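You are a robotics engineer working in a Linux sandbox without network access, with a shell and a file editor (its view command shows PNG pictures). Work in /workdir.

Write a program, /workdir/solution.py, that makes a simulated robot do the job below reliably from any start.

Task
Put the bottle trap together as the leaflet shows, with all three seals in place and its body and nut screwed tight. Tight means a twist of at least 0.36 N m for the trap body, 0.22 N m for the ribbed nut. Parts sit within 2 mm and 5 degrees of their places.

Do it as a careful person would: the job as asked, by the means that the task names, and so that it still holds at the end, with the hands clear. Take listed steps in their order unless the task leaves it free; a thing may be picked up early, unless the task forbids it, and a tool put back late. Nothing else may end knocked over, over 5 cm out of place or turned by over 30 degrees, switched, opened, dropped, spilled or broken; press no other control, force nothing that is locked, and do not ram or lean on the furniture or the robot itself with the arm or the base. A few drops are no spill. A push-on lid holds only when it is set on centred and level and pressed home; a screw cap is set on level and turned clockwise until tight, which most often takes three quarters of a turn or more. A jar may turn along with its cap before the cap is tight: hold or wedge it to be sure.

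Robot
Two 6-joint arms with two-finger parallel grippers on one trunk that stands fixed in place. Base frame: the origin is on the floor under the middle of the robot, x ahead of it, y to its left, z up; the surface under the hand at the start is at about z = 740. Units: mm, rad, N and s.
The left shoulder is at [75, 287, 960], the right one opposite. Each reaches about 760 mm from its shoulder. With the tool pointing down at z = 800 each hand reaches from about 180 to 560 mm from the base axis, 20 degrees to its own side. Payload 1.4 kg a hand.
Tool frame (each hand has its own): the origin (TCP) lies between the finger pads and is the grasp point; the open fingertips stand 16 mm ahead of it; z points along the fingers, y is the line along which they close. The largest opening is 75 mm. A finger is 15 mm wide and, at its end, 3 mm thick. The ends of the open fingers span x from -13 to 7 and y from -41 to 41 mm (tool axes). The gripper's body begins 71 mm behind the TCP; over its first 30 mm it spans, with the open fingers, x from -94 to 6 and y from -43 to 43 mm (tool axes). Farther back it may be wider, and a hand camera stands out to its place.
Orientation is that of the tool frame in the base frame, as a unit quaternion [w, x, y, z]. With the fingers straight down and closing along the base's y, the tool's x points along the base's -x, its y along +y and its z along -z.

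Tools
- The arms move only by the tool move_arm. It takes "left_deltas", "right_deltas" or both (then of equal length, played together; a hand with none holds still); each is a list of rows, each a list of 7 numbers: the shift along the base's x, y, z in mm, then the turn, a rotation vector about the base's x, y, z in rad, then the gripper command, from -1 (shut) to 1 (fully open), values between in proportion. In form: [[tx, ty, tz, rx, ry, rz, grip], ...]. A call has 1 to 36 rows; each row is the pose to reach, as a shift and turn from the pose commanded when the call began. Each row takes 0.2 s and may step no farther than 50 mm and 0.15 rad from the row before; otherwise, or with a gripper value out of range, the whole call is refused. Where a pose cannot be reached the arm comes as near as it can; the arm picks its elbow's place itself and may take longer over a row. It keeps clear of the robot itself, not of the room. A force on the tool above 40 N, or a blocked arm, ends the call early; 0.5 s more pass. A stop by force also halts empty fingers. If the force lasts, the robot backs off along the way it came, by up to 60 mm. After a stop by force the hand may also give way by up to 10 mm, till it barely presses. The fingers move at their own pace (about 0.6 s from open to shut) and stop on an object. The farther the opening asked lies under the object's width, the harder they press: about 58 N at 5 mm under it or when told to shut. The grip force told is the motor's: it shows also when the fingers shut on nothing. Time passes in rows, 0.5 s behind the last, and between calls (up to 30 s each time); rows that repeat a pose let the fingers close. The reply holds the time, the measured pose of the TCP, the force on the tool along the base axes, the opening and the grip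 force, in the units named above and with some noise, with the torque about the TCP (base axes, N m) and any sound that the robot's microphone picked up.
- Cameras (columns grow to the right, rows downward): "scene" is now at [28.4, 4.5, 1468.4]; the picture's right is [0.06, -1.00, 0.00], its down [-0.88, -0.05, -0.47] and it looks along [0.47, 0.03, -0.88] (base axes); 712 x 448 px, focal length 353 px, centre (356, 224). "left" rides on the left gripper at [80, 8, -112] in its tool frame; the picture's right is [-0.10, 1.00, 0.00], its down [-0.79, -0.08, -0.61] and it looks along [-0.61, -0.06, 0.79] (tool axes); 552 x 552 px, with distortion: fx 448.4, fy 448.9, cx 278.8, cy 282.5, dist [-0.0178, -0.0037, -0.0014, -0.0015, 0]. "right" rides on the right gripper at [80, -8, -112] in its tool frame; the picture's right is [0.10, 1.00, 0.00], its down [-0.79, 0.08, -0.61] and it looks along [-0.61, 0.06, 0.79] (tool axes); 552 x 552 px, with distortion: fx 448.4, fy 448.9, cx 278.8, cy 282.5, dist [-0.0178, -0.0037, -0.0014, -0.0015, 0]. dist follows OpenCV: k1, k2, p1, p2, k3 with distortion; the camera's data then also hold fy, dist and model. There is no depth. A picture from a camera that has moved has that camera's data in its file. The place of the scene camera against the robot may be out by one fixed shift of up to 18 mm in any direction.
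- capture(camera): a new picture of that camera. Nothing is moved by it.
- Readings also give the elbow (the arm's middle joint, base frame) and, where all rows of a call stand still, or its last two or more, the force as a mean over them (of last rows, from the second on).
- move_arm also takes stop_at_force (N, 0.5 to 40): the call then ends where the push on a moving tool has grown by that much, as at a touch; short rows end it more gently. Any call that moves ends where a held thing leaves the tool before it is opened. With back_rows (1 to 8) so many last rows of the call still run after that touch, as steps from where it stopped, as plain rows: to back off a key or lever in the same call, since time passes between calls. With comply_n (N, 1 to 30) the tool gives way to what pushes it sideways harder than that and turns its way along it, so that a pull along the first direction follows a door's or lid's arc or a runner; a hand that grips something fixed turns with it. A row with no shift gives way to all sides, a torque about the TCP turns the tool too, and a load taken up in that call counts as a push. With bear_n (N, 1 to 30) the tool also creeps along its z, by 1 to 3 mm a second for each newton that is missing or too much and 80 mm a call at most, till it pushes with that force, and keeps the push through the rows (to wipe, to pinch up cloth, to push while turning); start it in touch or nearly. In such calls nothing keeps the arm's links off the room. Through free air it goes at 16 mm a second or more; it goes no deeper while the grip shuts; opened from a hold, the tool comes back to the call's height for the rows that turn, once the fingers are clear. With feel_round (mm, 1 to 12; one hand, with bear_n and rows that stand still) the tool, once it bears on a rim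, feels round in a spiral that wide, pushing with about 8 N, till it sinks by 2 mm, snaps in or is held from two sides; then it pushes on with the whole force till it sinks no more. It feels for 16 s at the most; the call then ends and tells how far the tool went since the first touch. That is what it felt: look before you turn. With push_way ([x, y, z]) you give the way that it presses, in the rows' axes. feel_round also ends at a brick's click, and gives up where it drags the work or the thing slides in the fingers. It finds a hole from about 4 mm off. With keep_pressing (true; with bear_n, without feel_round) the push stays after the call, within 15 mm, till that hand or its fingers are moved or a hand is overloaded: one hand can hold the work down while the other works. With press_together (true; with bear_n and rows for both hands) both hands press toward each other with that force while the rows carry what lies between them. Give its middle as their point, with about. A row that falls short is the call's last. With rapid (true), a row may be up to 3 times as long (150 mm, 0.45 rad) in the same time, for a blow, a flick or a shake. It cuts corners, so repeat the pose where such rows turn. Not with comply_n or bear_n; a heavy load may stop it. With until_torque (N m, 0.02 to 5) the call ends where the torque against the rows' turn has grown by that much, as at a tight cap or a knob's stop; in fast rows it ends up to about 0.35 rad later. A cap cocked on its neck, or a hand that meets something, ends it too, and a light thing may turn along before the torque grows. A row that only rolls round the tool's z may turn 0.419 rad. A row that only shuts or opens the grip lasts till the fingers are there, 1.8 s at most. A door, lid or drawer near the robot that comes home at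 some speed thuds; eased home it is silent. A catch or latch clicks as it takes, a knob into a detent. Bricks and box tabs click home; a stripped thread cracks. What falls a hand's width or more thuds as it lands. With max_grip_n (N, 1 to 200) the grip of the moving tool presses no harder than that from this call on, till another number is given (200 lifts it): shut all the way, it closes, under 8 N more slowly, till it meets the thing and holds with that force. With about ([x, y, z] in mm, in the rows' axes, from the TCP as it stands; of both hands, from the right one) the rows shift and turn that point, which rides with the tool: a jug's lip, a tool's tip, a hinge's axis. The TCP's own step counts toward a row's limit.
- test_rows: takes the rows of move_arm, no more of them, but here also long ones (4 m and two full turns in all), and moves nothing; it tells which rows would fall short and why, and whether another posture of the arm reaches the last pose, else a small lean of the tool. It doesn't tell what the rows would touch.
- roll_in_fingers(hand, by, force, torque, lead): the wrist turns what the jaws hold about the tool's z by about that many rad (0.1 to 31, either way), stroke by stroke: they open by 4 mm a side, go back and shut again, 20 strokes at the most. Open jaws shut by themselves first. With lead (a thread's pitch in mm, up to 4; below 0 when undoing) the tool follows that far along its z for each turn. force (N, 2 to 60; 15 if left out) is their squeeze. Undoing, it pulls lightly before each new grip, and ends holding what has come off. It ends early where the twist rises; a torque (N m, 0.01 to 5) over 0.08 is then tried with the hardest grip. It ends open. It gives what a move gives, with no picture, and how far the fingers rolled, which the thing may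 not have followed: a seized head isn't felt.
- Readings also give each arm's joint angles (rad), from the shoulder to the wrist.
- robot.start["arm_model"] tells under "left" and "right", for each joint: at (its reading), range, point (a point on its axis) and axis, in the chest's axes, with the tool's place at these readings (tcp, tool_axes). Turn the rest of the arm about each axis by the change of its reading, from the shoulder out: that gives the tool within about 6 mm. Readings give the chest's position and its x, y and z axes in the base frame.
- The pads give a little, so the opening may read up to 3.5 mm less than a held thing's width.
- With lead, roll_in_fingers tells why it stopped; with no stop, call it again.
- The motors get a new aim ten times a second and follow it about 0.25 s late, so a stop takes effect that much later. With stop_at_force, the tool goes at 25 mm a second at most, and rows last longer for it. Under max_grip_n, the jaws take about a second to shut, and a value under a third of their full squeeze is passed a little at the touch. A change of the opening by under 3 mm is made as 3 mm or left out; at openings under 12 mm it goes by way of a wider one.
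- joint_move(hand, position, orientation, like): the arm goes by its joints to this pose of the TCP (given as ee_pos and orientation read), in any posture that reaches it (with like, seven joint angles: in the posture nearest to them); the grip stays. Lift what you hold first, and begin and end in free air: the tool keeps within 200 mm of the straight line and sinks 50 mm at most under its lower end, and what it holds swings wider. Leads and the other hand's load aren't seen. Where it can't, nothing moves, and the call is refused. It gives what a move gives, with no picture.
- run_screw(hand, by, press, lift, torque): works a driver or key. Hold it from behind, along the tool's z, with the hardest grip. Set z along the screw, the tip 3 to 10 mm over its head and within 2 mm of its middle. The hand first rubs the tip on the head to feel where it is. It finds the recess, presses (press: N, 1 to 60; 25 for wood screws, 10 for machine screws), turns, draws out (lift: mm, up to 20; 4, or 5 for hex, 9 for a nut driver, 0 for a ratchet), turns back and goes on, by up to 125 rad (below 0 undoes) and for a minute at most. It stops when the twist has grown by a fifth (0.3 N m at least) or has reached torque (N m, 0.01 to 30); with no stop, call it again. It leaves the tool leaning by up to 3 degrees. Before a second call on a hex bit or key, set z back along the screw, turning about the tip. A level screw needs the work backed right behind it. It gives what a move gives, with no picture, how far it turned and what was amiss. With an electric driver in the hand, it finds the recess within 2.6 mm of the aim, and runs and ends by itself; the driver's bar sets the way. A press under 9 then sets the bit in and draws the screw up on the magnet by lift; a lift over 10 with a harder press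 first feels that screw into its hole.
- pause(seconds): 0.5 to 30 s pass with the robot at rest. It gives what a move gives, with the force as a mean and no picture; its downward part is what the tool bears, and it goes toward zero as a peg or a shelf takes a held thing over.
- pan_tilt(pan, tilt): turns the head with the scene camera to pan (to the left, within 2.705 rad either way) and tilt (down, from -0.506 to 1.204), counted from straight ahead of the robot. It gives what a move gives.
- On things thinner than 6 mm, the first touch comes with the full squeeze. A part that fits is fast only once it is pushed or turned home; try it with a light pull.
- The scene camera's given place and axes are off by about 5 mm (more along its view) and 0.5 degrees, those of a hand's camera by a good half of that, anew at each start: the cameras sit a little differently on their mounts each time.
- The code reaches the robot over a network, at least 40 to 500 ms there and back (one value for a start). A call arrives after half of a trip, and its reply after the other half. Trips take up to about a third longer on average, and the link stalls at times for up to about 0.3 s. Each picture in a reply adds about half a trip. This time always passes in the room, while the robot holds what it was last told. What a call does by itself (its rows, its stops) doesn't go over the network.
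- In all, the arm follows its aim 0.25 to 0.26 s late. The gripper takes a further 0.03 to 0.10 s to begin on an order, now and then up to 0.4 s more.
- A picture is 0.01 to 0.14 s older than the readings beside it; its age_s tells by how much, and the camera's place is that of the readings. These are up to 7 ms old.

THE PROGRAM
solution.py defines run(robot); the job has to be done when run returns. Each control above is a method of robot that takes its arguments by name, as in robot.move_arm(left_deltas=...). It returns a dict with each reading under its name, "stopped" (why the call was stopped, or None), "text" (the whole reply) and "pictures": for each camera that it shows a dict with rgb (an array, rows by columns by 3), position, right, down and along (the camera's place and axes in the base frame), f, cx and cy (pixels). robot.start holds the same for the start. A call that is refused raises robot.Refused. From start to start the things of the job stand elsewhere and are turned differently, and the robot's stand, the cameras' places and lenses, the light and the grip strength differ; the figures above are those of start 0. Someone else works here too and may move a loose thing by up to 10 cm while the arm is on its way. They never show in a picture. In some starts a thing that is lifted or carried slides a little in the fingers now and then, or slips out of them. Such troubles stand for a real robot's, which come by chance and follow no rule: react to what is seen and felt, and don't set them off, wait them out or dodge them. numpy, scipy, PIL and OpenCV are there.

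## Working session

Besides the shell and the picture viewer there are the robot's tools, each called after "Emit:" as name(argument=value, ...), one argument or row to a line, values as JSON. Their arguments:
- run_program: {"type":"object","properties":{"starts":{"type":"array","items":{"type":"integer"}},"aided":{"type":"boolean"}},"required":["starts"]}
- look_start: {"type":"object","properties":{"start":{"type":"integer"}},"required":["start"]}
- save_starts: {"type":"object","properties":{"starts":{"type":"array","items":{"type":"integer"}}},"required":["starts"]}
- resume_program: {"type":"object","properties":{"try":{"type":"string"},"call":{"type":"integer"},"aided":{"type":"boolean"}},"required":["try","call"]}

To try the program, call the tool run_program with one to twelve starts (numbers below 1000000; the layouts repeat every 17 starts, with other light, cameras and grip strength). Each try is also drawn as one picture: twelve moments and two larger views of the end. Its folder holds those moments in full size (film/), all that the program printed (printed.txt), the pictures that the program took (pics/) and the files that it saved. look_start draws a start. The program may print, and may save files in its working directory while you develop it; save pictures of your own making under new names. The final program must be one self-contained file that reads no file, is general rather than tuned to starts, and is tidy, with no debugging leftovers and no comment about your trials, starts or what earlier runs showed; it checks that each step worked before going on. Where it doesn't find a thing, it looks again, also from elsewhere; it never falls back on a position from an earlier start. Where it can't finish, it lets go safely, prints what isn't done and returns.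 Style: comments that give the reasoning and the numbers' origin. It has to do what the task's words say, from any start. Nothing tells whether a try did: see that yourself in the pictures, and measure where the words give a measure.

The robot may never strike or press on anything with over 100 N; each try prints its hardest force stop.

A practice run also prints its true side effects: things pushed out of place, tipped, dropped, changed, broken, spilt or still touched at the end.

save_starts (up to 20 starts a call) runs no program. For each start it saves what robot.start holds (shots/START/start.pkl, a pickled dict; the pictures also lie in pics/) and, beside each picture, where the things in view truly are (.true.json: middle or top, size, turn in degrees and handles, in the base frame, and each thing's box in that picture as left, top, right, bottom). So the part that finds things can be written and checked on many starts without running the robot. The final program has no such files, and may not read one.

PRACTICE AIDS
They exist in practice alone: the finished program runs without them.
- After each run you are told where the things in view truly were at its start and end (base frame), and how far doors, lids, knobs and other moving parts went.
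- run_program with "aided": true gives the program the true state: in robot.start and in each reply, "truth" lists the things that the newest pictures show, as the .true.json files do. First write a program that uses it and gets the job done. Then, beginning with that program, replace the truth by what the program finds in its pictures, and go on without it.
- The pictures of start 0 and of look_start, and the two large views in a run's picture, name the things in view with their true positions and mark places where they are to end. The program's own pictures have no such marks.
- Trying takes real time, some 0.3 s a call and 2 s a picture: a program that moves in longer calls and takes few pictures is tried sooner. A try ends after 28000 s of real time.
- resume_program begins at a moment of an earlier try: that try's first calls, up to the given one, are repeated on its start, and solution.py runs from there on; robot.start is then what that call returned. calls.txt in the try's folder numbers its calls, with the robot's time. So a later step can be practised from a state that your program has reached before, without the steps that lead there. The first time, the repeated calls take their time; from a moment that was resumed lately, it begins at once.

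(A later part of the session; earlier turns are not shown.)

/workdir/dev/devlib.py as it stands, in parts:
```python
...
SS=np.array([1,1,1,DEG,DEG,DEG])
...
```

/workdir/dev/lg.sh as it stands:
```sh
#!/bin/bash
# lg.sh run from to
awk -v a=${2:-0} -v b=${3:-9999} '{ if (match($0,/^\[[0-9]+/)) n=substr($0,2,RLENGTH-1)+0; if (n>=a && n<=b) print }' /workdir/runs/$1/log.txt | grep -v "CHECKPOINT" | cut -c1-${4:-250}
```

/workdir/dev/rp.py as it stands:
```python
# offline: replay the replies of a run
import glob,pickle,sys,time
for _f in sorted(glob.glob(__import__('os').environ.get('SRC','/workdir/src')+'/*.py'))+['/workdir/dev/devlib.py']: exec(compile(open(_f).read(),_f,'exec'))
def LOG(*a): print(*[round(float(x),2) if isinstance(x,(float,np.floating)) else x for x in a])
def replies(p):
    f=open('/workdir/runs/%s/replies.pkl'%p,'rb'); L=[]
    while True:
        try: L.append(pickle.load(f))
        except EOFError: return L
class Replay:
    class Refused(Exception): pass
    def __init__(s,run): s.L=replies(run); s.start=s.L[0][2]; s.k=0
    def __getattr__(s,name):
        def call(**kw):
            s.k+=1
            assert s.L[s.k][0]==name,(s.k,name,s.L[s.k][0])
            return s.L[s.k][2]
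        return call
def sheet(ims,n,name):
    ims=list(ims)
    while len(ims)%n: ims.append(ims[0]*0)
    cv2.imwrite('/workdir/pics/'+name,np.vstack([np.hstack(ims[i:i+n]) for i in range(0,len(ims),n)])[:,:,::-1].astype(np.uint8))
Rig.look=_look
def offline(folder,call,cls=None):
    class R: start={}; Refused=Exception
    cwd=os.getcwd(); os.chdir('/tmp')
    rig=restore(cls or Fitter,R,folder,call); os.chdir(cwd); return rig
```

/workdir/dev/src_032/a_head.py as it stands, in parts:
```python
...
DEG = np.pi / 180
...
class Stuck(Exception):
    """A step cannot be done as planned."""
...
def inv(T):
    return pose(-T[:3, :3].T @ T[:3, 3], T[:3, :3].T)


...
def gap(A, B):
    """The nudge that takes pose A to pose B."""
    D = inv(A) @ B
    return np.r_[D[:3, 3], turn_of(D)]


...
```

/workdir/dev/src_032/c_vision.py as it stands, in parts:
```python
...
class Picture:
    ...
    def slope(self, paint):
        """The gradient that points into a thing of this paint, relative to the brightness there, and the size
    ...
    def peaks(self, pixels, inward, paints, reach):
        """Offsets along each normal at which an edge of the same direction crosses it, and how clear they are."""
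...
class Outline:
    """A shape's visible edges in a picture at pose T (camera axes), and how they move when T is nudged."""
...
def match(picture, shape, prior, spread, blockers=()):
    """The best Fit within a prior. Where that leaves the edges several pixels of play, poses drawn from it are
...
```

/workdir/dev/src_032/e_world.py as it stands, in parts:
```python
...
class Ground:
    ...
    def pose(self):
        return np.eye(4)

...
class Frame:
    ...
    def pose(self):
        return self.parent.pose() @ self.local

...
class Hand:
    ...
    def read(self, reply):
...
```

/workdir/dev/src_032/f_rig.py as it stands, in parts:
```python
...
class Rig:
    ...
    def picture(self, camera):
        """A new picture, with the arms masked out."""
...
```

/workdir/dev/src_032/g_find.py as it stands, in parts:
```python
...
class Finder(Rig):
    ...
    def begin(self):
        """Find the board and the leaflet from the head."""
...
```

```bash
cd /workdir && dev/lg.sh 032_start44 0 30 250; ls runs/032_start44 | head -30; ls runs/032_start44/pics | head -20
```

```text
[7 9/11] TROUBLE Stuck('the board and its leaflet were not found') False
[7 9/11] TRUTH cup [413, -181, 774] t19 @7; seal [321, 223, 761] t0 @7; tube [307, 104, 798] t0 @7; cone [337, 4, 763] t0 @7; pipe [483, 144, 791] t0 @7; washer [344, -86, 761] t0 @7; body [453, 325, 776] t93 @7; nut [385, 89, 759] t0 @7;
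[14 18/22] TROUBLE Stuck('the board and its leaflet were not found') False
[14 18/22] TRUTH cup [413, -181, 774] t19 @14; seal [321, 223, 761] t0 @14; tube [307, 104, 798] t0 @14; cone [337, 4, 763] t0 @14; pipe [483, 144, 791] t0 @14; washer [344, -86, 761] t0 @14; body [453, 325, 776] t93 @14; nut [385, 89, 759] t0 @14;
[15 20/23] TRUTH cup [413, -181, 774] t19 @15; seal [321, 223, 761] t0 @15; tube [307, 104, 798] t0 @15; cone [337, 4, 763] t0 @15; pipe [483, 144, 791] t0 @15; washer [344, -86, 761] t0 @15; body [453, 325, 776] t93 @15; nut [385, 89, 759] t0 @15;
[21 26/30] TROUBLE Stuck('the board and its leaflet were not found') False
[21 26/30] TRUTH cup [413, -181, 774] t19 @21; seal [321, 223, 761] t0 @21; tube [307, 104, 798] t0 @21; cone [337, 4, 763] t0 @21; pipe [483, 144, 791] t0 @21; washer [344, -86, 761] t0 @21; body [453, 325, 776] t93 @21; nut [385, 89, 759] t0 @21;
[26 33/37] TRUTH cup [413, -181, 774] t19 @26; seal [321, 223, 761] t0 @26; tube [307, 104, 798] t0 @26; cone [337, 4, 763] t0 @26; pipe [483, 144, 791] t0 @26; washer [344, -86, 761] t0 @26; body [453, 325, 776] t93 @26; nut [385, 89, 759] t0 @26;
[28 36/40] snapshot [-277.2  -79.4   15. ] 370 197 left
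[30 46/70] snapshot [-37.4 -37.7  15. ] 370 144 left
[30 46/98] found washer 0.9 [199.6 -48.    6.6] [ 0.   0.2 10. ] [(0.88, 'cone'), (0.79, 'seal'), (0.68, 'nut')]
[30 46/98] found cone 0.88 [107.5 -48.4   9.3] [-0.   0.3 10. ] [(0.79, 'seal'), (0.68, 'nut'), (0.65, 'tube')]
calls.txt
cp007.pkl
cp014.pkl
cp015.pkl
cp021.pkl
cp026.pkl
cp044.pkl
cp060.pkl
cp088.pkl
cp113.pkl
cp126.pkl
cp163.pkl
cp172.pkl
cp208.pkl
cp232.pkl
cp258.pkl
cp272.pkl
cp320.pkl
cp328.pkl
cp390.pkl
cp443.pkl
cp452.pkl
cp515.pkl
cp568.pkl
film
film.png
log.txt
looks.pkl
o046.jpg
o048.jpg
000_left.json
000_left.png
000_right.json
000_right.png
000_scene.json
000_scene.png
003_scene.json
003_scene.png
005_scene.json
005_scene.png
007_scene.json
007_scene.png
010_scene.json
010_scene.png
012_scene.json
012_scene.png
014_scene.json
014_scene.png
017_scene.json
017_scene.png
```

```bash
cd /workdir && python - <<'E'
import cv2,numpy as np
ims=[cv2.imread('runs/032_start44/pics/%03d_scene.png'%k) for k in (3,5,7,26)]
cv2.imwrite('pics/a.png',np.vstack([np.hstack(ims[:2]),np.hstack(ims[2:])]))
E
cat > dev/t65.py <<'E'
exec(open('/workdir/dev/rp.py').read())
np.set_printoptions(precision=2)
class F(Fitter):
    def adopt(s,picture,thing,starts,spread):
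        view=inv(picture.eye.pose())
        print(thing.name,[(T[:3,3].round(),round(np.arctan2(T[1,0],T[0,0])/DEG,1),round(match(picture,thing.shape,view@T,spread).quality,2)) for T in starts])
        super().adopt(picture,thing,starts,spread)
rig=F(Replay('032_start44')); rig.log=lambda*a:None
for _ in range(2):
    try: rig.begin()
    except Stuck as e: print(e); rig.robot.k+=1
E
SRC=/workdir/dev/src_032 python dev/t65.py 2>&1 | tail -30
```

```text
board [(array([371., 102., 750.]), np.float64(95.0), 0.26), (array([371., 102., 750.]), np.float64(-85.0), 0.28)]
board [(array([372., 105., 750.]), np.float64(94.8), 0.27), (array([372., 105., 750.]), np.float64(-85.2), 0.3)]
board [(array([370.,  99., 750.]), np.float64(95.0), 0.26), (array([370.,  99., 750.]), np.float64(-85.0), 0.28)]
the board and its leaflet were not found
board [(array([371., 102., 750.]), np.float64(94.9), 0.26), (array([371., 102., 750.]), np.float64(-85.1), 0.29)]
board [(array([373., 105., 750.]), np.float64(95.0), 0.27), (array([373., 105., 750.]), np.float64(-85.0), 0.3)]
board [(array([369.,  99., 750.]), np.float64(95.0), 0.26), (array([369.,  99., 750.]), np.float64(-85.0), 0.28)]
the board and its leaflet were not found
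```

View /workdir/pics/a.png

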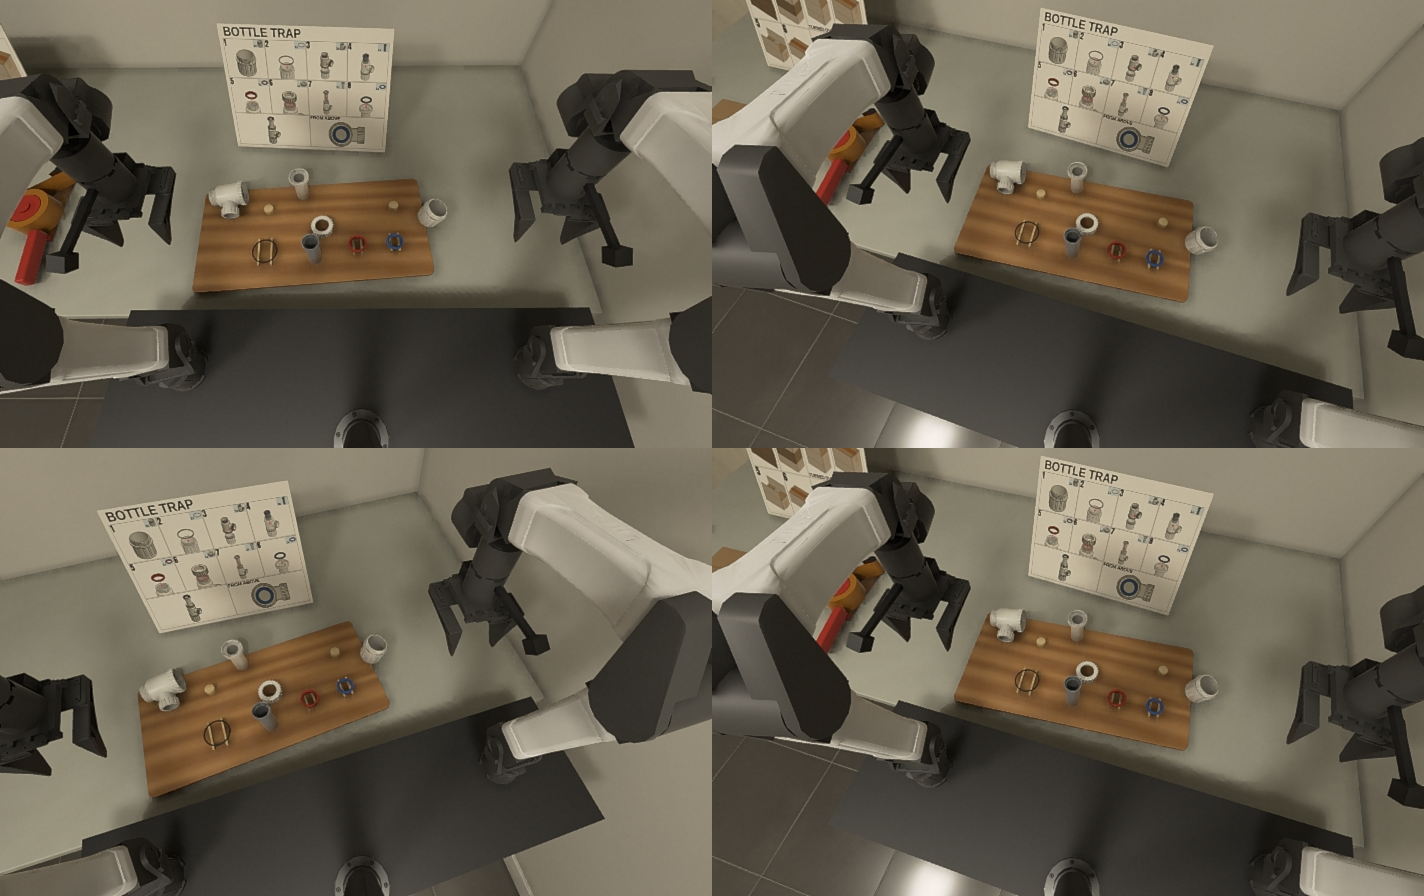

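```bash
cd /workdir && cat src/c_vision.py
```

```text
# ---------------------------------------------------------------------------------------------------------------
# Fitting a shape's edges to a picture.

class Picture:
    """A picture without lens distortion, with the layers in which each paint stands out."""
    BINS = 8  # edge directions per half turn

    def __init__(self, data):
        self.f, self.centre = data["f"], np.array([data["cx"], data["cy"]]) - 0.5
        rgb = data["rgb"].astype(np.float32)
        if "dist" in data:
            given = np.array([[self.f, 0, self.centre[0]], [0, data["fy"], self.centre[1]], [0, 0, 1]])
            ideal = np.array([[self.f, 0, self.centre[0]], [0, self.f, self.centre[1]], [0, 0, 1]])
            maps = cv2.initUndistortRectifyMap(given, np.array(data["dist"]), None, ideal, rgb.shape[1::-1],
                                               cv2.CV_32FC1)
            rgb = cv2.remap(rgb, *maps, cv2.INTER_CUBIC, borderMode=cv2.BORDER_REPLICATE)
        self.rgb = np.maximum(cv2.GaussianBlur(rgb, (0, 0), 0.7), 0)
        self.size = np.array(rgb.shape[1::-1])
        self.free = np.zeros(rgb.shape[:2], np.uint8)
        self.free[6:-6, 6:-6] = 1
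        self.slopes, self.maps, self.small = {}, {}, None

    def coarse(self):
        """A copy at half size, in which edges are found from farther off."""
        if self.small is None:
            self.small = copy.copy(self)
            self.small.f, self.small.centre, self.small.size = self.f / 2, self.centre / 2 - 0.25, self.size // 2
            self.small.rgb = cv2.resize(self.rgb, tuple(self.small.size), interpolation=cv2.INTER_AREA)
            self.small.free, self.small.slopes, self.small.maps = self.free[::2, ::2], {}, {}
        return self.small

    def project(self, points):
        return self.f * points[..., :2] / np.maximum(points[..., 2:], 1.0) + self.centre

    def cover(self, points, margin):
        """Leave out what the hull of these points (camera axes) hides, and a margin in pixels round it."""
        points = points[points[:, 2] > 5]
        if len(points) > 2:
            hull = cv2.convexHull(np.clip(self.project(points), -9000, 9000).round().astype(np.int32))
            cv2.fillConvexPoly(self.free, hull, 0)
            cv2.polylines(self.free, [hull], True, 0, 2 * margin)

    def shows(self, pixels):
        u, v = np.moveaxis(np.clip(pixels.round(), 0, self.size - 1).astype(int), -1, 0)
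        return self.free[v, u] > 0

    def slope(self, paint):
        """The gradient that points into a thing of this paint, relative to the brightness there, and the size
        at which it counts half: three times the picture's grain, and no less than a step of about 4 %."""
        if paint not in self.slopes:
            r, g, b = np.moveaxis(self.rgb, -1, 0)
            grey = (r + 2 * g + b) / 4
            level = cv2.GaussianBlur(grey, (0, 0), 2.0) + 25
            layers = {"plain": [grey, r - b], "black": [-r], "light": [g], "red": [r - 1.5 * g], "blue": [b - r],
                      "wood": [np.log((r + 8) / (b + 8)) * 100]}[paint]
            slopes = [np.dstack([cv2.Sobel(layer, cv2.CV_32F, 1 - k, k) / 8 for k in (0, 1)]) for layer in layers]
            slope = slopes[0]
            if len(slopes) > 1:  # add a change of colour to one of brightness, whichever way they point
                slope = slope + slopes[1] * np.sign(np.sum(slope * slopes[1], axis=2, keepdims=True)) * 0.7
            slope = slope / (100 if paint == "wood" else level[..., None])
            least = {"plain": 0.012, "black": 0.04, "light": 0.025, "red": 0.04, "blue": 0.04, "wood": 0.05}[paint]
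            self.slopes[paint] = slope, max(least, 3 * float(np.median(np.abs(slope[::5, ::5]))))
        return self.slopes[paint]

    def edge_map(self, paint):
        """Per direction, how clearly (in %) an edge runs within about 2 pixels, less what is usual round there."""
        if paint not in self.maps:
            slope, half = self.slope(paint)
            size = np.hypot(slope[..., 0], slope[..., 1])
            clear = size ** 2 / (size ** 2 + (1.5 * half) ** 2)
            layers = []
            for a in np.arange(self.BINS if paint == "plain" else 2 * self.BINS) * np.pi / self.BINS:
                facing = (slope @ np.float32([np.cos(a), np.sin(a)])) / (size + 1e-6)
                facing = np.abs(facing) if paint == "plain" else facing
                layer = clear * np.clip((facing - 0.88) / 0.09, 0, 1)
                layer = cv2.GaussianBlur(cv2.dilate(cv2.blur(layer, (2, 2)), np.ones((3, 3))), (0, 0), 1.2)
                layers.append(np.int8(100 * (layer - 0.6 * cv2.blur(layer, (21, 21))) * self.free))
            self.maps[paint] = np.array(layers)
        return self.maps[paint]

    def support(self, pixels, inward, paints):
        """The edge map's value for each edge point; pixels may have further axes in front."""
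        u, v = (np.clip(pixels[..., k] + 0.5, 0, self.size[k] - 1).astype(np.int32) for k in (0, 1))
        bins = np.round(np.arctan2(inward[:, 1], inward[:, 0]) * self.BINS / np.pi).astype(int)
        result = np.zeros(u.shape, np.float32)
        for paint in set(paints):
            mine, layers = paints == paint, self.edge_map(paint)
            result[..., mine] = layers[bins[mine] % len(layers), v[..., mine], u[..., mine]]
        return result / 100

    def peaks(self, pixels, inward, paints, reach):
        """Offsets along each normal at which an edge of the same direction crosses it, and how clear they are."""
        offsets = np.arange(-reach - 1, reach + 2, 1.0)
        along = inward[:, ::-1] * [1, -1]
        clear = np.zeros((len(pixels), len(offsets)))
        for paint in set(paints):
            mine = paints == paint
            slope, half = self.slope(paint)
            across = sideways = 0
            for shift in (-1.5, 0, 1.5):
                at = ((pixels + shift * along)[mine, None] + offsets[:, None] * inward[mine, None]).astype(np.float32)
                found = cv2.remap(slope, at[..., 0], at[..., 1], cv2.INTER_LINEAR)
                normal = np.sum(found * inward[mine, None], axis=2)
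                across = across + (np.abs(normal) if paint == "plain" else normal) / 3
                sideways = sideways + np.abs(np.sum(found * along[mine, None], axis=2)) / 3
            clear[mine] = np.where(across > 1.5 * sideways, across, 0) / half
        before, here, after = clear[:, :-2], clear[:, 1:-1], clear[:, 2:]
        fine = 0.5 * (before - after) / np.minimum(before - 2 * here + after, -1e-6)
        weight = np.where((here > before) & (here >= after), here ** 2 / (here ** 2 + 1), 0)
        best = np.argsort(-weight, axis=1)[:, :4]
        return (np.take_along_axis(offsets[1:-1] + np.clip(fine, -0.5, 0.5), best, axis=1),
                np.take_along_axis(weight, best, axis=1))


@functools.lru_cache(maxsize=600)
def edges_from(shape, direction, distance, focal_length):
    """Edges hardly change with the eye's place, so they are worked out once for each rounded one."""
    return shape.edges(unit(np.array(direction, float)) * distance, max(1.0, 4 * distance / focal_length))


class Outline:
    """A shape's visible edges in a picture at pose T (camera axes), and how they move when T is nudged."""

    def __init__(self, picture, shape, T, blockers=(), rough=False):
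        eye = inv(T)[:3, 3]
        distance = 400.0 if rough else 1.08 ** round(np.log(np.linalg.norm(eye)) / np.log(1.08))
        rows, paints = edges_from(shape, tuple(np.round(unit(eye) * (5 if rough else 30))), distance, round(picture.f))
        self.whole = len(rows)
        points = moved(T, rows[:, 0])
        keep = points[:, 2] > 30
        if not rough:
            keep &= picture.shows(picture.project(points))
        for other, place in blockers:
            nearest = np.linalg.norm(np.cross(unit(points), place[:3, 3]), axis=1)
            test = keep & (nearest < other.reach)
            if test.any():
                keep[test] = ~other.cuts(moved(inv(place), points[test] - 0.7 * unit(points[test])), inv(place)[None, :3, 3])
        self.rows, self.paints, points = rows[keep], paints[keep], points[keep]
        self.pixels = picture.project(points)
        lens = np.zeros((len(points), 2, 3))
        lens[:, 0, 0] = lens[:, 1, 1] = 1
        lens[:, :, 2] = -points[:, :2] / points[:, 2:]
        lens = (lens * picture.f / points[:, 2:, None]) @ T[:3, :3]
        self.flow = np.concatenate([lens, np.cross(self.rows[:, :1], lens)], axis=2)
        tangent, outward = (np.einsum("nij,nj->ni", lens, self.rows[:, k]) for k in (1, 2))
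        self.inward = unit(tangent[:, ::-1] * [1, -1])
        self.inward[np.sum(self.inward * outward, axis=1) > 0] *= -1
        self.rate = np.einsum("ni,nij->nj", self.inward, self.flow)
        self.lengthwise = np.abs(self.rows[:, 1, 2]) > 0.5


def balanced(values, lengthwise):
    """The mean over a part's edge points, marked down if only its sides or only its rims fit, as straight lines do."""
    mean = values.mean(axis=-1)
    if min(lengthwise.mean(), 1 - lengthwise.mean()) < 0.1:
        return mean
    return 0.5 * mean + 0.5 * np.minimum(values[..., lengthwise].mean(axis=-1), values[..., ~lengthwise].mean(axis=-1))


class Fit:
    """A shape's pose in camera axes, fitted to the picture from a start, under a Gaussian prior."""
    PIXEL_NOISE = 0.8  # of one edge point; twice what is seen, because neighbours err alike

    def __init__(self, picture, shape, start, prior, spread, blockers=(), rounds=(6, 4, 3)):
        self.pose, self.quality, self.likeness, self.count, self.share = start, 0.0, 0.0, 0, 0.0
        self.info, self.pull, self.surprise = np.zeros((6, 6)), np.zeros(6), 0.0
        prior_info = np.linalg.inv(spread)
        for reach in rounds:
            outline = Outline(picture, shape, self.pose, blockers)
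            self.count, self.share = len(outline.pixels), len(outline.pixels) / max(outline.whole, 1)
            if self.count < 12:
                self.quality = self.likeness = 0.0
                return
            offsets, clear = picture.peaks(outline.pixels, outline.inward, outline.paints, reach)
            home, d = gap(self.pose, prior), np.zeros(6)
            # Soft assignment of edges, with a tolerance that shrinks; 0.15 stands for "no edge here".
            for tolerance in np.geomspace(reach / 2, 0.8, 8):
                belief = clear * np.exp(-0.5 * ((offsets - (outline.rate @ d)[:, None]) / tolerance) ** 2)
                total = belief.sum(axis=1)
                target, weight = np.sum(belief * offsets, axis=1) / (total + 1e-9), total / (total + 0.15)
                weighted = outline.rate.T * weight / max(self.PIXEL_NOISE, tolerance) ** 2
                self.info = weighted @ outline.rate
                d = np.linalg.solve(self.info + prior_info, weighted @ target + prior_info @ home)
            self.pull = weighted @ (target - outline.rate @ d)
            self.pose = self.pose @ nudge(d)
            self.quality = float(belief.max(axis=1).mean())
        # Bare wood inside the outline speaks against it: there red is over twice blue, on the plastic it is not.
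        inside = np.clip(outline.pixels + 3 * outline.inward, 0, picture.size - 1).astype(int)
        red, _, blue = picture.rgb[inside[:, 1], inside[:, 0]].T
        wood = np.mean((red > 2 * blue + 8) & (outline.paints == "plain"))
        self.likeness = float(balanced(belief.max(axis=1), outline.lengthwise) * min(1, 1.25 - wood))
        home = gap(self.pose, prior)
        self.surprise = float(home @ prior_info @ home)


def match(picture, shape, prior, spread, blockers=()):
    """The best Fit within a prior. Where that leaves the edges several pixels of play, poses drawn from it are
    first tried against the edge maps, and the best ones bred, so that the fit starts at the right edges."""
    outline = Outline(picture, shape, prior, blockers)
    starts = [prior]
    if len(outline.pixels) >= 12:
        few = slice(None, None, len(outline.pixels) // 150 + 1)
        flow, root = outline.flow[few], np.linalg.cholesky(spread)
        play = np.sqrt(np.mean(np.sum((flow @ root) ** 2, axis=(1, 2))))
        if play > 1.5:
            random = np.random.default_rng(0)
            draws = 1.3 * random.standard_normal((int(np.clip(12 * play ** 2, 400, 8000)), 6))
            for scatter in (6, 3, 1.5, 0):
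                pixels = outline.pixels[few] + np.moveaxis(flow @ root @ draws.T, 2, 0)
                score = picture.support(pixels, outline.inward[few], outline.paints[few]).mean(axis=1)
                draws = draws[np.argsort(0.004 * np.sum(draws ** 2, axis=1) - score)[:40]]
                if scatter:
                    children = np.repeat(draws, 20, axis=0)
                    draws = np.vstack([draws, children + min(0.7, scatter / play) * random.standard_normal(children.shape)])
            chosen = [np.zeros(6)]
            for draw in draws:
                apart = [np.sqrt(np.mean((outline.rate @ root @ (draw - other)) ** 2)) for other in chosen]
                if min(apart) > 2 and len(chosen) < 4:
                    chosen.append(draw)
            starts = [prior @ nudge(root @ draw) for draw in chosen]
    fits = [Fit(picture, shape, start, prior, spread, blockers) for start in starts]
    most = max(fit.count for fit in fits) + 1
    return max(fits, key=lambda fit: fit.quality * np.sqrt(fit.count / most) - 0.003 * fit.surprise)
```

```bash
cd /workdir && cat src/b_shapes.py; ls shots | tr '\n' ' '
```

```text
# ---------------------------------------------------------------------------------------------------------------
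# Shapes. Each lists its edges as rows of (point, tangent, outward direction); an edge that is only a crease has
# no outward direction.

class Lathe:
    """A solid of revolution about z, from its closed (radius, height) outline, counter-clockwise. The corners
    listed in dull show no edge in a picture."""

    def __init__(self, outline, frame=np.eye(4), dull=()):
        self.frame, self.dull = frame, dull
        self.start = np.array(outline, float)
        self.run = np.roll(self.start, -1, axis=0) - self.start
        self.normal = unit(self.run[:, ::-1] * [1, -1])

    def distance(self, points):
        """From points to the surface."""
        points = moved(inv(self.frame), points)
        away = np.stack([np.hypot(points[..., 0], points[..., 1]), points[..., 2]], axis=-1)[..., None, :] - self.start
        share = np.clip(np.sum(away * self.run, axis=-1) / np.sum(self.run ** 2, axis=-1), 0, 1)
        return np.sqrt(np.sum((away - share[..., None] * self.run) ** 2, axis=-1).min(axis=-1))

    def skin(self):
        """Points on the outer rims, which stand for the solid when it is carried."""
        rims = self.start[(self.normal[:, 0] > 0.5) | (np.roll(self.normal, 1, axis=0)[:, 0] > 0.5)]
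        rims = rims[np.unique(np.round(rims[:, 1] / 12), return_index=True)[1]]
        rims = np.vstack([rims, rims.mean(axis=0), [rims[:, 0].min(), self.start[:, 1].min()]])
        a = np.arange(10) * np.pi / 5
        return moved(self.frame, np.vstack([np.c_[r * np.cos(a), r * np.sin(a), z + 0 * a] for r, z in rims]))

    def edges(self, eye, step):
        eye = moved(inv(self.frame), eye)
        away, bearing = np.hypot(eye[0], eye[1]), np.arctan2(eye[1], eye[0])
        rows = [np.zeros((0, 9))]
        for k, ((r, z), normal, run) in enumerate(zip(self.start, self.normal, self.run)):
            before = self.normal[k - 1]
            if r > 0 and k not in self.dull:
                a = bearing + np.linspace(0, 2 * np.pi, int(2 * np.pi * r / step) + 4, endpoint=False)
                c, s = np.cos(a), np.sin(a)
                seen = [n[0] * (away * np.cos(a - bearing) - r) + n[1] * (eye[2] - z) > 0 for n in (before, normal)]
                rim = seen[0] != seen[1]
                crease = seen[0] & seen[1] & (before @ normal < 0.85)
                out = unit(before + normal)
                rows.append(np.c_[r * c, r * s, z + 0 * a, -s, c, 0 * a,
                                  np.c_[out[0] * c, out[0] * s, out[1] + 0 * a] * rim[:, None]][rim | crease])
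            # The two lines where the cone of this segment turns away from the eye.
            limb = (normal[0] * r + normal[1] * (z - eye[2])) / (normal[0] * away + 1e-9)
            count = int(np.hypot(*run) / step + 0.5)
            if abs(limb) < 1 and normal[0] > 0.1 and count:
                along = [r, z] + (np.arange(count)[:, None] + 0.5) / count * run
                for a in bearing + np.array([1, -1]) * np.arccos(limb):
                    spin = np.array([[np.cos(a), np.sin(a), 0], [0, 0, 1]])
                    rows.append(np.c_[along @ spin, np.tile(np.r_[unit(run) @ spin, normal @ spin], (count, 1))])
        rows = np.vstack(rows).reshape(-1, 3, 3) @ self.frame[:3, :3].T
        rows[:, 0] += self.frame[:3, 3]
        return rows

    def cuts(self, starts, ends):
        """Which of the segments from starts to ends pass through the surface."""
        P = moved(inv(self.frame), starts)
        D = moved(inv(self.frame), ends) - P
        (r0, z0), (dr, dz) = self.start.T, self.run.T
        # On a cone dz * radius = u + v t, which squared is a quadratic in t.
        u, v = dz * r0 + dr * (P[:, 2:] - z0), dr * D[:, 2:]
        flat = [np.sum(a[:, :2] * b[:, :2], axis=1, keepdims=True) for a, b in ((D, D), (P, D), (P, P))]
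        a, b, c = dz ** 2 * flat[0] - v * v, dz ** 2 * flat[1] - u * v, dz ** 2 * flat[2] - u * u
        root = np.sqrt(np.maximum(b * b - a * c, 0))
        hit = np.zeros(len(P), bool)
        for sign in (1, -1):
            t = (-b + sign * root) / np.where(np.abs(a) > 1e-9, a, 1e-9)
            r = np.sqrt(np.maximum((flat[0] * t + 2 * flat[1]) * t + flat[2], 0)) - r0
            z = P[:, 2:] + t * D[:, 2:] - z0
            share = (r * dr + z * dz) / (dr * dr + dz * dz)
            on_cone = np.abs(r * self.normal[:, 0] + z * self.normal[:, 1]) < 0.01
            hit |= (on_cone & (t > 0) & (t < 1) & (share >= 0) & (share <= 1)).any(axis=1)
        return hit


def line_edges(corners, outward, step):
    """Edge rows along a polyline."""
    rows = []
    for a, b in zip(corners[:-1], corners[1:]):
        a, b = np.array(a, float), np.array(b, float)
        count = max(1, int(np.linalg.norm(b - a) / step))
        rows += [[a + (b - a) * (k + 0.5) / count, unit(b - a), outward] for k in range(count)]
    return np.array(rows, float)


class Part:
    """A rigid thing made of lathes. Its origin lies on its axis at half height; z points up when it is fitted."""

    def __init__(self, paint, *lathes):
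        self.paint, self.lathes = paint, lathes
        self.radius, self.half = lathes[0].start.max(axis=0)
        self.reach = max(np.linalg.norm(lathe.start, axis=1).max() for lathe in lathes)
        self.skin = np.vstack([lathe.skin() for lathe in lathes])

    def distance(self, points):
        return np.min([lathe.distance(points) for lathe in self.lathes], axis=0)

    def cuts(self, starts, ends):
        return np.any([lathe.cuts(starts, ends) for lathe in self.lathes], axis=0)

    def edges(self, eye, step):
        """The edges that the eye sees, and the paint to look for at each."""
        rows = np.vstack([lathe.edges(eye, step) for lathe in self.lathes])
        sight = unit(eye - rows[:, 0])
        clear = rows[:, 0] + 0.3 * rows[:, 2] + 0.5 * sight
        seen = ~self.cuts(clear, eye[None])
        if self.paint != "plain":  # colour changes only where something else lies behind the edge
            seen &= rows[:, 2].any(axis=1) & ~self.cuts(clear, clear - 150 * sight)
        return rows[seen], np.full(seen.sum(), self.paint)


class Board:
    """The parts board with its rails and pegs; origin in the middle of its top, x along its length."""
    HALF = np.array([280.2, 135.2])
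    CORNER = 15.0
    # Rails: middle x, middle y, half length; each is 4.6 mm wide and 9 mm high.
    RAILS = [(-130.0, -50.0, 34.0), (-100.0, -50.0, 34.0), (95.5, -50.0, 23.5), (114.5, -50.0, 23.5),
             (185.0, -50.0, 24.0), (205.0, -50.0, 24.0)]
    PEGS = [(-110.2, 64.2), (204.7, 49.7)]
    PEG = [(0, 0), (11.6, 0), (11.6, 13.7), (0, 13.7)]

    def __init__(self):
        self.pegs = [Lathe(self.PEG, pose([x, y, 0])) for x, y in self.PEGS]

    def fittings_distance(self, points):
        rails = [box_distance(points, (x - 2.3, y - half, 0), (x + 2.3, y + half, 9)) for x, y, half in self.RAILS]
        return np.min(rails + [peg.distance(points) for peg in self.pegs], axis=0)

    def distance(self, points):
        return np.minimum(box_distance(points, np.r_[-self.HALF, -20], np.r_[self.HALF, 0]),
                          self.fittings_distance(points))

    def edges(self, eye, step):
        sides = []
        for out, along in ((X, Y), (-X, Y), (Y, X), (-Y, X)):
            middle = out * np.r_[self.HALF, 0]
            end = along * (np.r_[self.HALF, 0] - self.CORNER)
            # The edges are rounded: the wood ends near the foot of a side that faces the eye, else near its top.
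            middle = middle - (7.6 if (eye - middle) @ out > 0 else 1.5) * Z
            sides.append(line_edges([middle - end, middle + end], out, 4.0))
        fittings = [peg.edges(eye, 2.5) for peg in self.pegs]
        fittings = [rows[rows[:, 2].any(axis=1) & (rows[:, 0, 2] > 5)] for rows in fittings]
        for x, y, half in self.RAILS:
            for side in (1, -1):
                flank = x + 2.3 * side
                fittings.append(line_edges([(flank, y - half, 8.8), (flank, y + half, 8.8)], side * X, 4.0))
                fittings.append(line_edges([(x - 1, y + half * side, 8.8), (x + 1, y + half * side, 8.8)], side * Y, 1.0))
        sides, fittings = np.vstack(sides), np.vstack(fittings)
        return np.vstack([sides, fittings]), np.array(["wood"] * len(sides) + ["light"] * len(fittings))


class Leaflet:
    """The A3 sheet, leaning back on its stand; origin on the table under the middle of its foot."""
    WIDTH, LENGTH = 420.0, 297.0
    UP = np.array([0, np.sin(28 * DEG), np.cos(28 * DEG)])

    def distance(self, points):
        sheet = np.stack([points[..., 0], points @ np.cross(self.UP, X), points @ self.UP], axis=-1)
        return box_distance(sheet, (-self.WIDTH / 2, 0, -50), (self.WIDTH / 2, 100, self.LENGTH))

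    def edges(self, eye, step):
        a, b = (side * self.WIDTH / 2 * X + 2 * Z for side in (-1, 1))
        up = self.LENGTH * self.UP
        rows = np.vstack([line_edges(ends, out, 8.0) for ends, out in
                          (([a, b], -self.UP), ([a + up, b + up], self.UP), ([a, a + up], -X), ([b, b + up], X))])
        return rows, np.full(len(rows), "light")


class Fingers:
    """The outline of both fingers as the hand's own camera sees it, in tool axes."""
    # (x, distance outward from the pad, z), triangulated from pictures at several openings.
    PAD_SIDE = [(6, 0.1, 14.2), (-5.5, 0.1, 13.9), (-15.7, 0.2, 2.2), (-26.5, 0.8, -9.5), (-36.2, 1.4, -21.7)]
    BACK_SIDE = [(6.5, 2.7, 14.2), (6.7, 4.1, 7.2), (6.8, 5.4, -0.8), (7.1, 7.4, -11.8), (7.3, 12, -24.8),
                 (7.6, 17.2, -38.8)]

    def __init__(self, opening):
        self.opening = opening

    def place(self, points, side):
        return (np.array(points, float) + Y * self.opening / 2) * [1, side, 1]

    def edges(self, eye, step):
        rows = []
        for side in (1, -1):
            rows.append(line_edges(self.place(self.PAD_SIDE, side), -side * Y, 1.5))
            rows.append(line_edges(self.place(self.BACK_SIDE, side), side * Y, 1.5))
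            rows.append(line_edges(self.place([(6.5, 0.8, 14.7), (6.5, 2.0, 14.7)], side), Z, 0.3))
        rows = np.vstack(rows)
        return rows, np.full(len(rows), "black")

    def corners(self):
        """Sets of points whose hulls cover each finger, in two pieces, and the carriage behind them."""
        tip = self.PAD_SIDE[:4] + self.BACK_SIDE[:4] + [(7, 0, -12), (-27, 6, -11), (-6, 2.7, 14.5)]
        root = [(x, y, z) for z, back, thick in ((-10, -28, 7.4), (-36, -48, 17), (-50, -93, 28), (-66, -93, 28))
                for x in (back, 7.5) for y in (1, thick)]
        carriage = [(x, y, z) for x in (-94, -2) for y in (-60, 60) for z in (-61, -95)]
        return [self.place(piece, side) for piece in (tip, root) for side in (1, -1)] + [np.array(carriage, float)]


def ring_outline(radius, half_width, half_height):
    a = np.linspace(0, 2 * np.pi, 16, endpoint=False)
    return np.c_[radius + half_width * np.cos(a), half_height * np.sin(a)]


# Outlines measured in close-up pictures of the parts.
PARTS = {
    "cup": Part("plain", Lathe([(0, -27), (25.9, -27), (27.7, -23.5), (28.4, 10.9), (30, 10.9), (30, 15.4),
                                (26.65, 15.4), (26.65, 26.5), (23.65, 26.5), (23.65, -24), (0, -24)])),
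    "seal": Part("black", Lathe(ring_outline(28.35, 1.7, 1.7))),
    "body": Part("plain",
                 Lathe([(27.4, -41), (30, -41), (30, -32), (28.6, -28), (27.45, 21.2), (22.2, 29), (22.2, 41),
                        (19.5, 41), (19.5, 24.7), (16.15, 24.7), (16.15, 22.2), (24.8, 20), (24.8, -34), (27.4, -34)],
                       dull=[9]),
                 Lathe([(17.1, 22), (17.1, 39.2), (20.15, 39.2), (20.15, 55.6), (14.5, 55.6), (14.5, 22)],
                       pose([0, 0, -3], turn(Y * np.pi / 2)), dull=[0, 5])),
    "tube": Part("plain", Lathe([(13.15, -48.45), (15.85, -48.45), (15.85, 37.4), (18.7, 37.4), (18.7, 48.45),
                                 (16.9, 48.45), (16.9, 39.8), (13.15, 39.8)])),
    "cone": Part("red", Lathe([(16.5, -3.8), (18.5, -3.8), (22, 0.8), (22, 3.7), (16.5, 3.7)])),
    "nut": Part("plain", Lathe([(23.8, -9.1), (26.3, -9.1), (26.2, 9.3), (16.9, 9.3), (16.9, 7.2), (23.8, 7.2)])),
    "pipe": Part("plain", Lathe([(13.3, -41.35), (15.9, -41.35), (15.9, 31.3), (24, 31.3), (24, 41.35), (21.7, 41.35),
                                 (21.7, 35.35), (13.3, 35.35)])),
    "washer": Part("blue", Lathe(ring_outline(17.1, 3.3, 2.25))),
}
BOARD, LEAFLET = Board(), Leaflet()
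0 1 10 11 12 13 14 15 16 2 3 4 5 6 7 8 9 
```

```bash
cd /workdir && cat > dev/t65.py <<'E'
exec(open('/workdir/dev/rp.py').read())
np.set_printoptions(precision=2)
ims=[]
class F(Fitter):
    def adopt(s,picture,thing,starts,spread):
        view=inv(picture.eye.pose())
        im=cv2.resize(np.clip(picture.rgb*1.3,0,255).astype(np.uint8),None,fx=3,fy=3)
        for T,c in zip(starts,[(255,0,255),(0,255,0)]):
            f=match(picture,thing.shape,view@T,spread); o=Outline(picture,thing.shape,f.pose)
            off,clear=picture.peaks(o.pixels,o.inward,o.paints,3); b=(clear*np.exp(-.5*(off/.8)**2)).max(1)
            print(thing.name,f.quality,{p:(round(b[o.paints==p].mean(),2),(o.paints==p).sum(),round(picture.slope(p)[1],3)) for p in set(o.paints)},gap(view@T,f.pose)/SS)
        for (u,v),w in zip(o.pixels,b): cv2.circle(im,(int(3*u+1.5),int(3*v+1.5)),1,(0,255,0) if w>.3 else (255,0,255),-1)
        ims.append(im[450:950,500:1400])
        t=np.log((picture.rgb[...,0]+8)/(picture.rgb[...,2]+8)); ims.append(cv2.resize(np.dstack([np.clip(t*200,0,255)]*3),None,fx=3,fy=3)[450:950,500:1400]); print(np.median(t))
        raise Stuck('x')
rig=F(Replay('032_start44')); rig.log=lambda*a:None
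try: rig.begin()
except Stuck as e: print(e)
sheet(ims,1,'a.png')
E
SRC=/workdir/dev/src_032 python dev/t65.py 2>&1 | tail -30
```

```text
board 0.26343390677017914 {np.str_('wood'): (np.float64(0.41), np.int64(384), 0.05), np.str_('light'): (np.float64(0.06), np.int64(228), 0.025)} [-7.39 -3.91 -0.15  0.08 -0.01 -0.21]
board 0.2837833277331761 {np.str_('wood'): (np.float64(0.31), np.int64(384), 0.05), np.str_('light'): (np.float64(0.24), np.int64(228), 0.025)} [-5.75  3.9  -0.21 -0.08  0.04 -0.33]
0.20524375
x
```

View /workdir/pics/a.png

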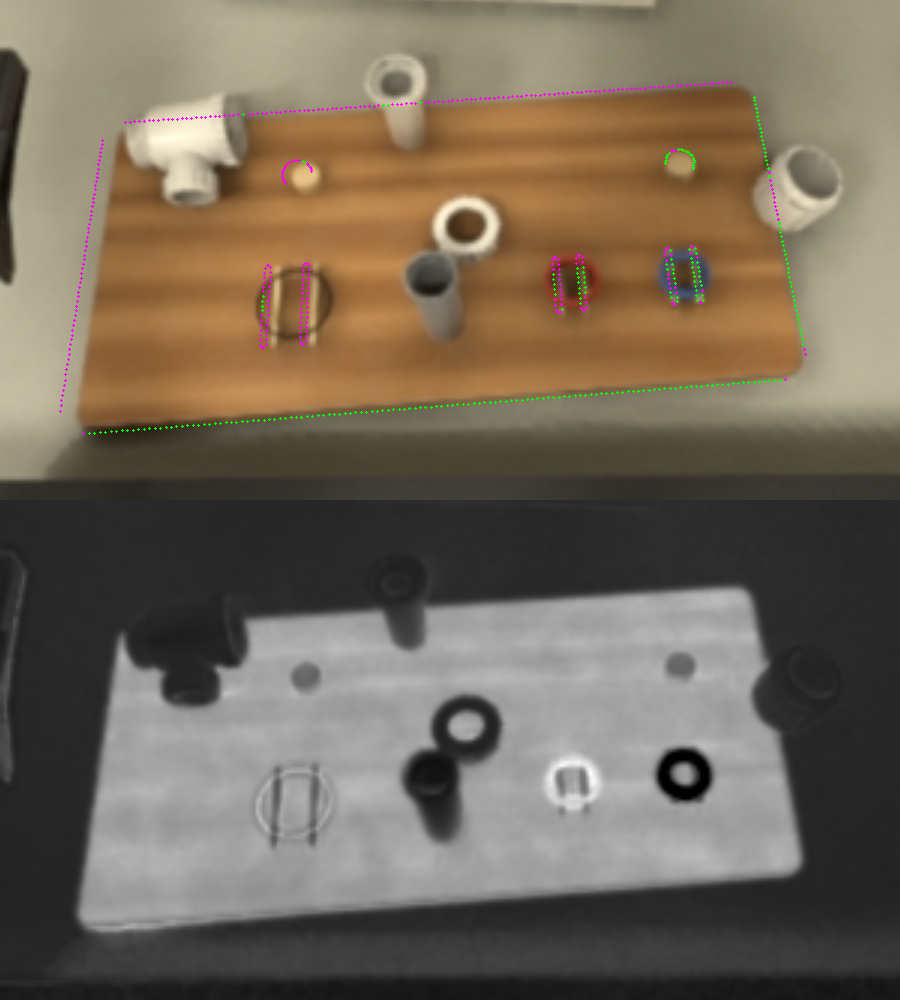

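```bash
cd /workdir && cat /tmp/ed1.py /tmp/ed3.py | head -30; grep -n "trim\|\.aim\b" src/*.py
```

```text
import re
def sub(f,a,b,n=1):
    p='/workdir/src/'+f; s=open(p).read(); assert s.count(a)==n,(f,a,s.count(a)); open(p,'w').write(s.replace(a,b))
# world
sub('e_world.py','''        self.found = self.standing = False  # standing: it has been set upright on the board and left there
''','''        self.found = self.standing = False   # standing: it has been set upright on the board and left there
        self.misses, self.lost_at = 0, None  # pictures in a row that should have shown it; where it was last
''')
# rig
sub('f_rig.py','''        near += [points[..., 2] - BOARD_TOP - 2 * part.shape.half for part in self.parts.values()
                 if not part.known and part not in but]
''','''        near += [points[..., 2] - BOARD_TOP - np.ptp(self.skin(self.family(part), part)[:, 2])
                 for part in self.parts.values() if not part.known and part not in but]
''')
sub('f_rig.py','''                self.follow({hand: path})
                return True
        return False
''','''                self.follow({hand: path})
                return True
        return self.park(hand) and self.travel(hand, goals, then, first)  # from its own side more ways are open
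''')
sub('f_rig.py','''        fit, floor = self.fit(picture, thing)
        if fit.count < 20 or fit.share < 0.15:
''','''        if not thing.known:
            return None
        fit, floor = self.fit(picture, thing)
        if fit.count < 20 or fit.share < 0.15:
''')
sub('f_rig.py','''        if fit.quality < least or fit.surprise > 25:
''','''        if fit.quality > 0.4:  # a thing in full view never fits worse than that
src/e_world.py:120:        self.aim, self.grip = self.q, 1.0
src/e_world.py:122:        self.way, self.trim = np.zeros(6), np.zeros(6)  # which way each joint last turned; what its aim lacks
src/f_rig.py:94:                start, spin, deltas[hand.name + "_deltas"] = hand.kin.forward(hand.aim)[0], np.zeros(3), []
src/f_rig.py:102:                hand.aim = hand.q if stopped else rows[part[-1]]
src/f_rig.py:110:        it back, and by a trim for the load, which is learnt from how the moves through free air end."""
src/f_rig.py:116:                aims[hand].append(row + hand.trim + hand.way * hand.FRICTION)
src/f_rig.py:122:                hand.trim = np.clip(0.9 * hand.trim + (0.2 if shift > 20 else 0.3) * (path[-1] - hand.q), -DEG, DEG)
src/f_rig.py:187:        self.drive({hand: np.array([hand.q + hand.trim] * 2)})
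src/f_rig.py:191:        return self.drive({hand: hand.aim[None]}, **options)
src/f_rig.py:199:        return self.drive({hand: np.vstack([hand.aim + shares * (aim - hand.aim), aim, aim])}, **options)
src/i_job.py:189:        self.drive({hand: hand.solve(np.array([self.aimed(hand, T) for T in poses])) + hand.trim})
src/i_job.py:328:        aims = q + hand.trim - 7e-3 * hand.kin.jacobian(q)[:, 2] / hand.STIFFNESS
src/i_job.py:329:        self.drive({hand: np.vstack([(hand.aim + aims[0]) / 2, aims[0], aims])})
src/i_job.py:401:                self.drive({hand: path[k + 5::5] + hand.trim}, until_torque=0.2)
src/i_job.py:405:            self.drive({hand: path[[k, k]] + hand.trim})
```

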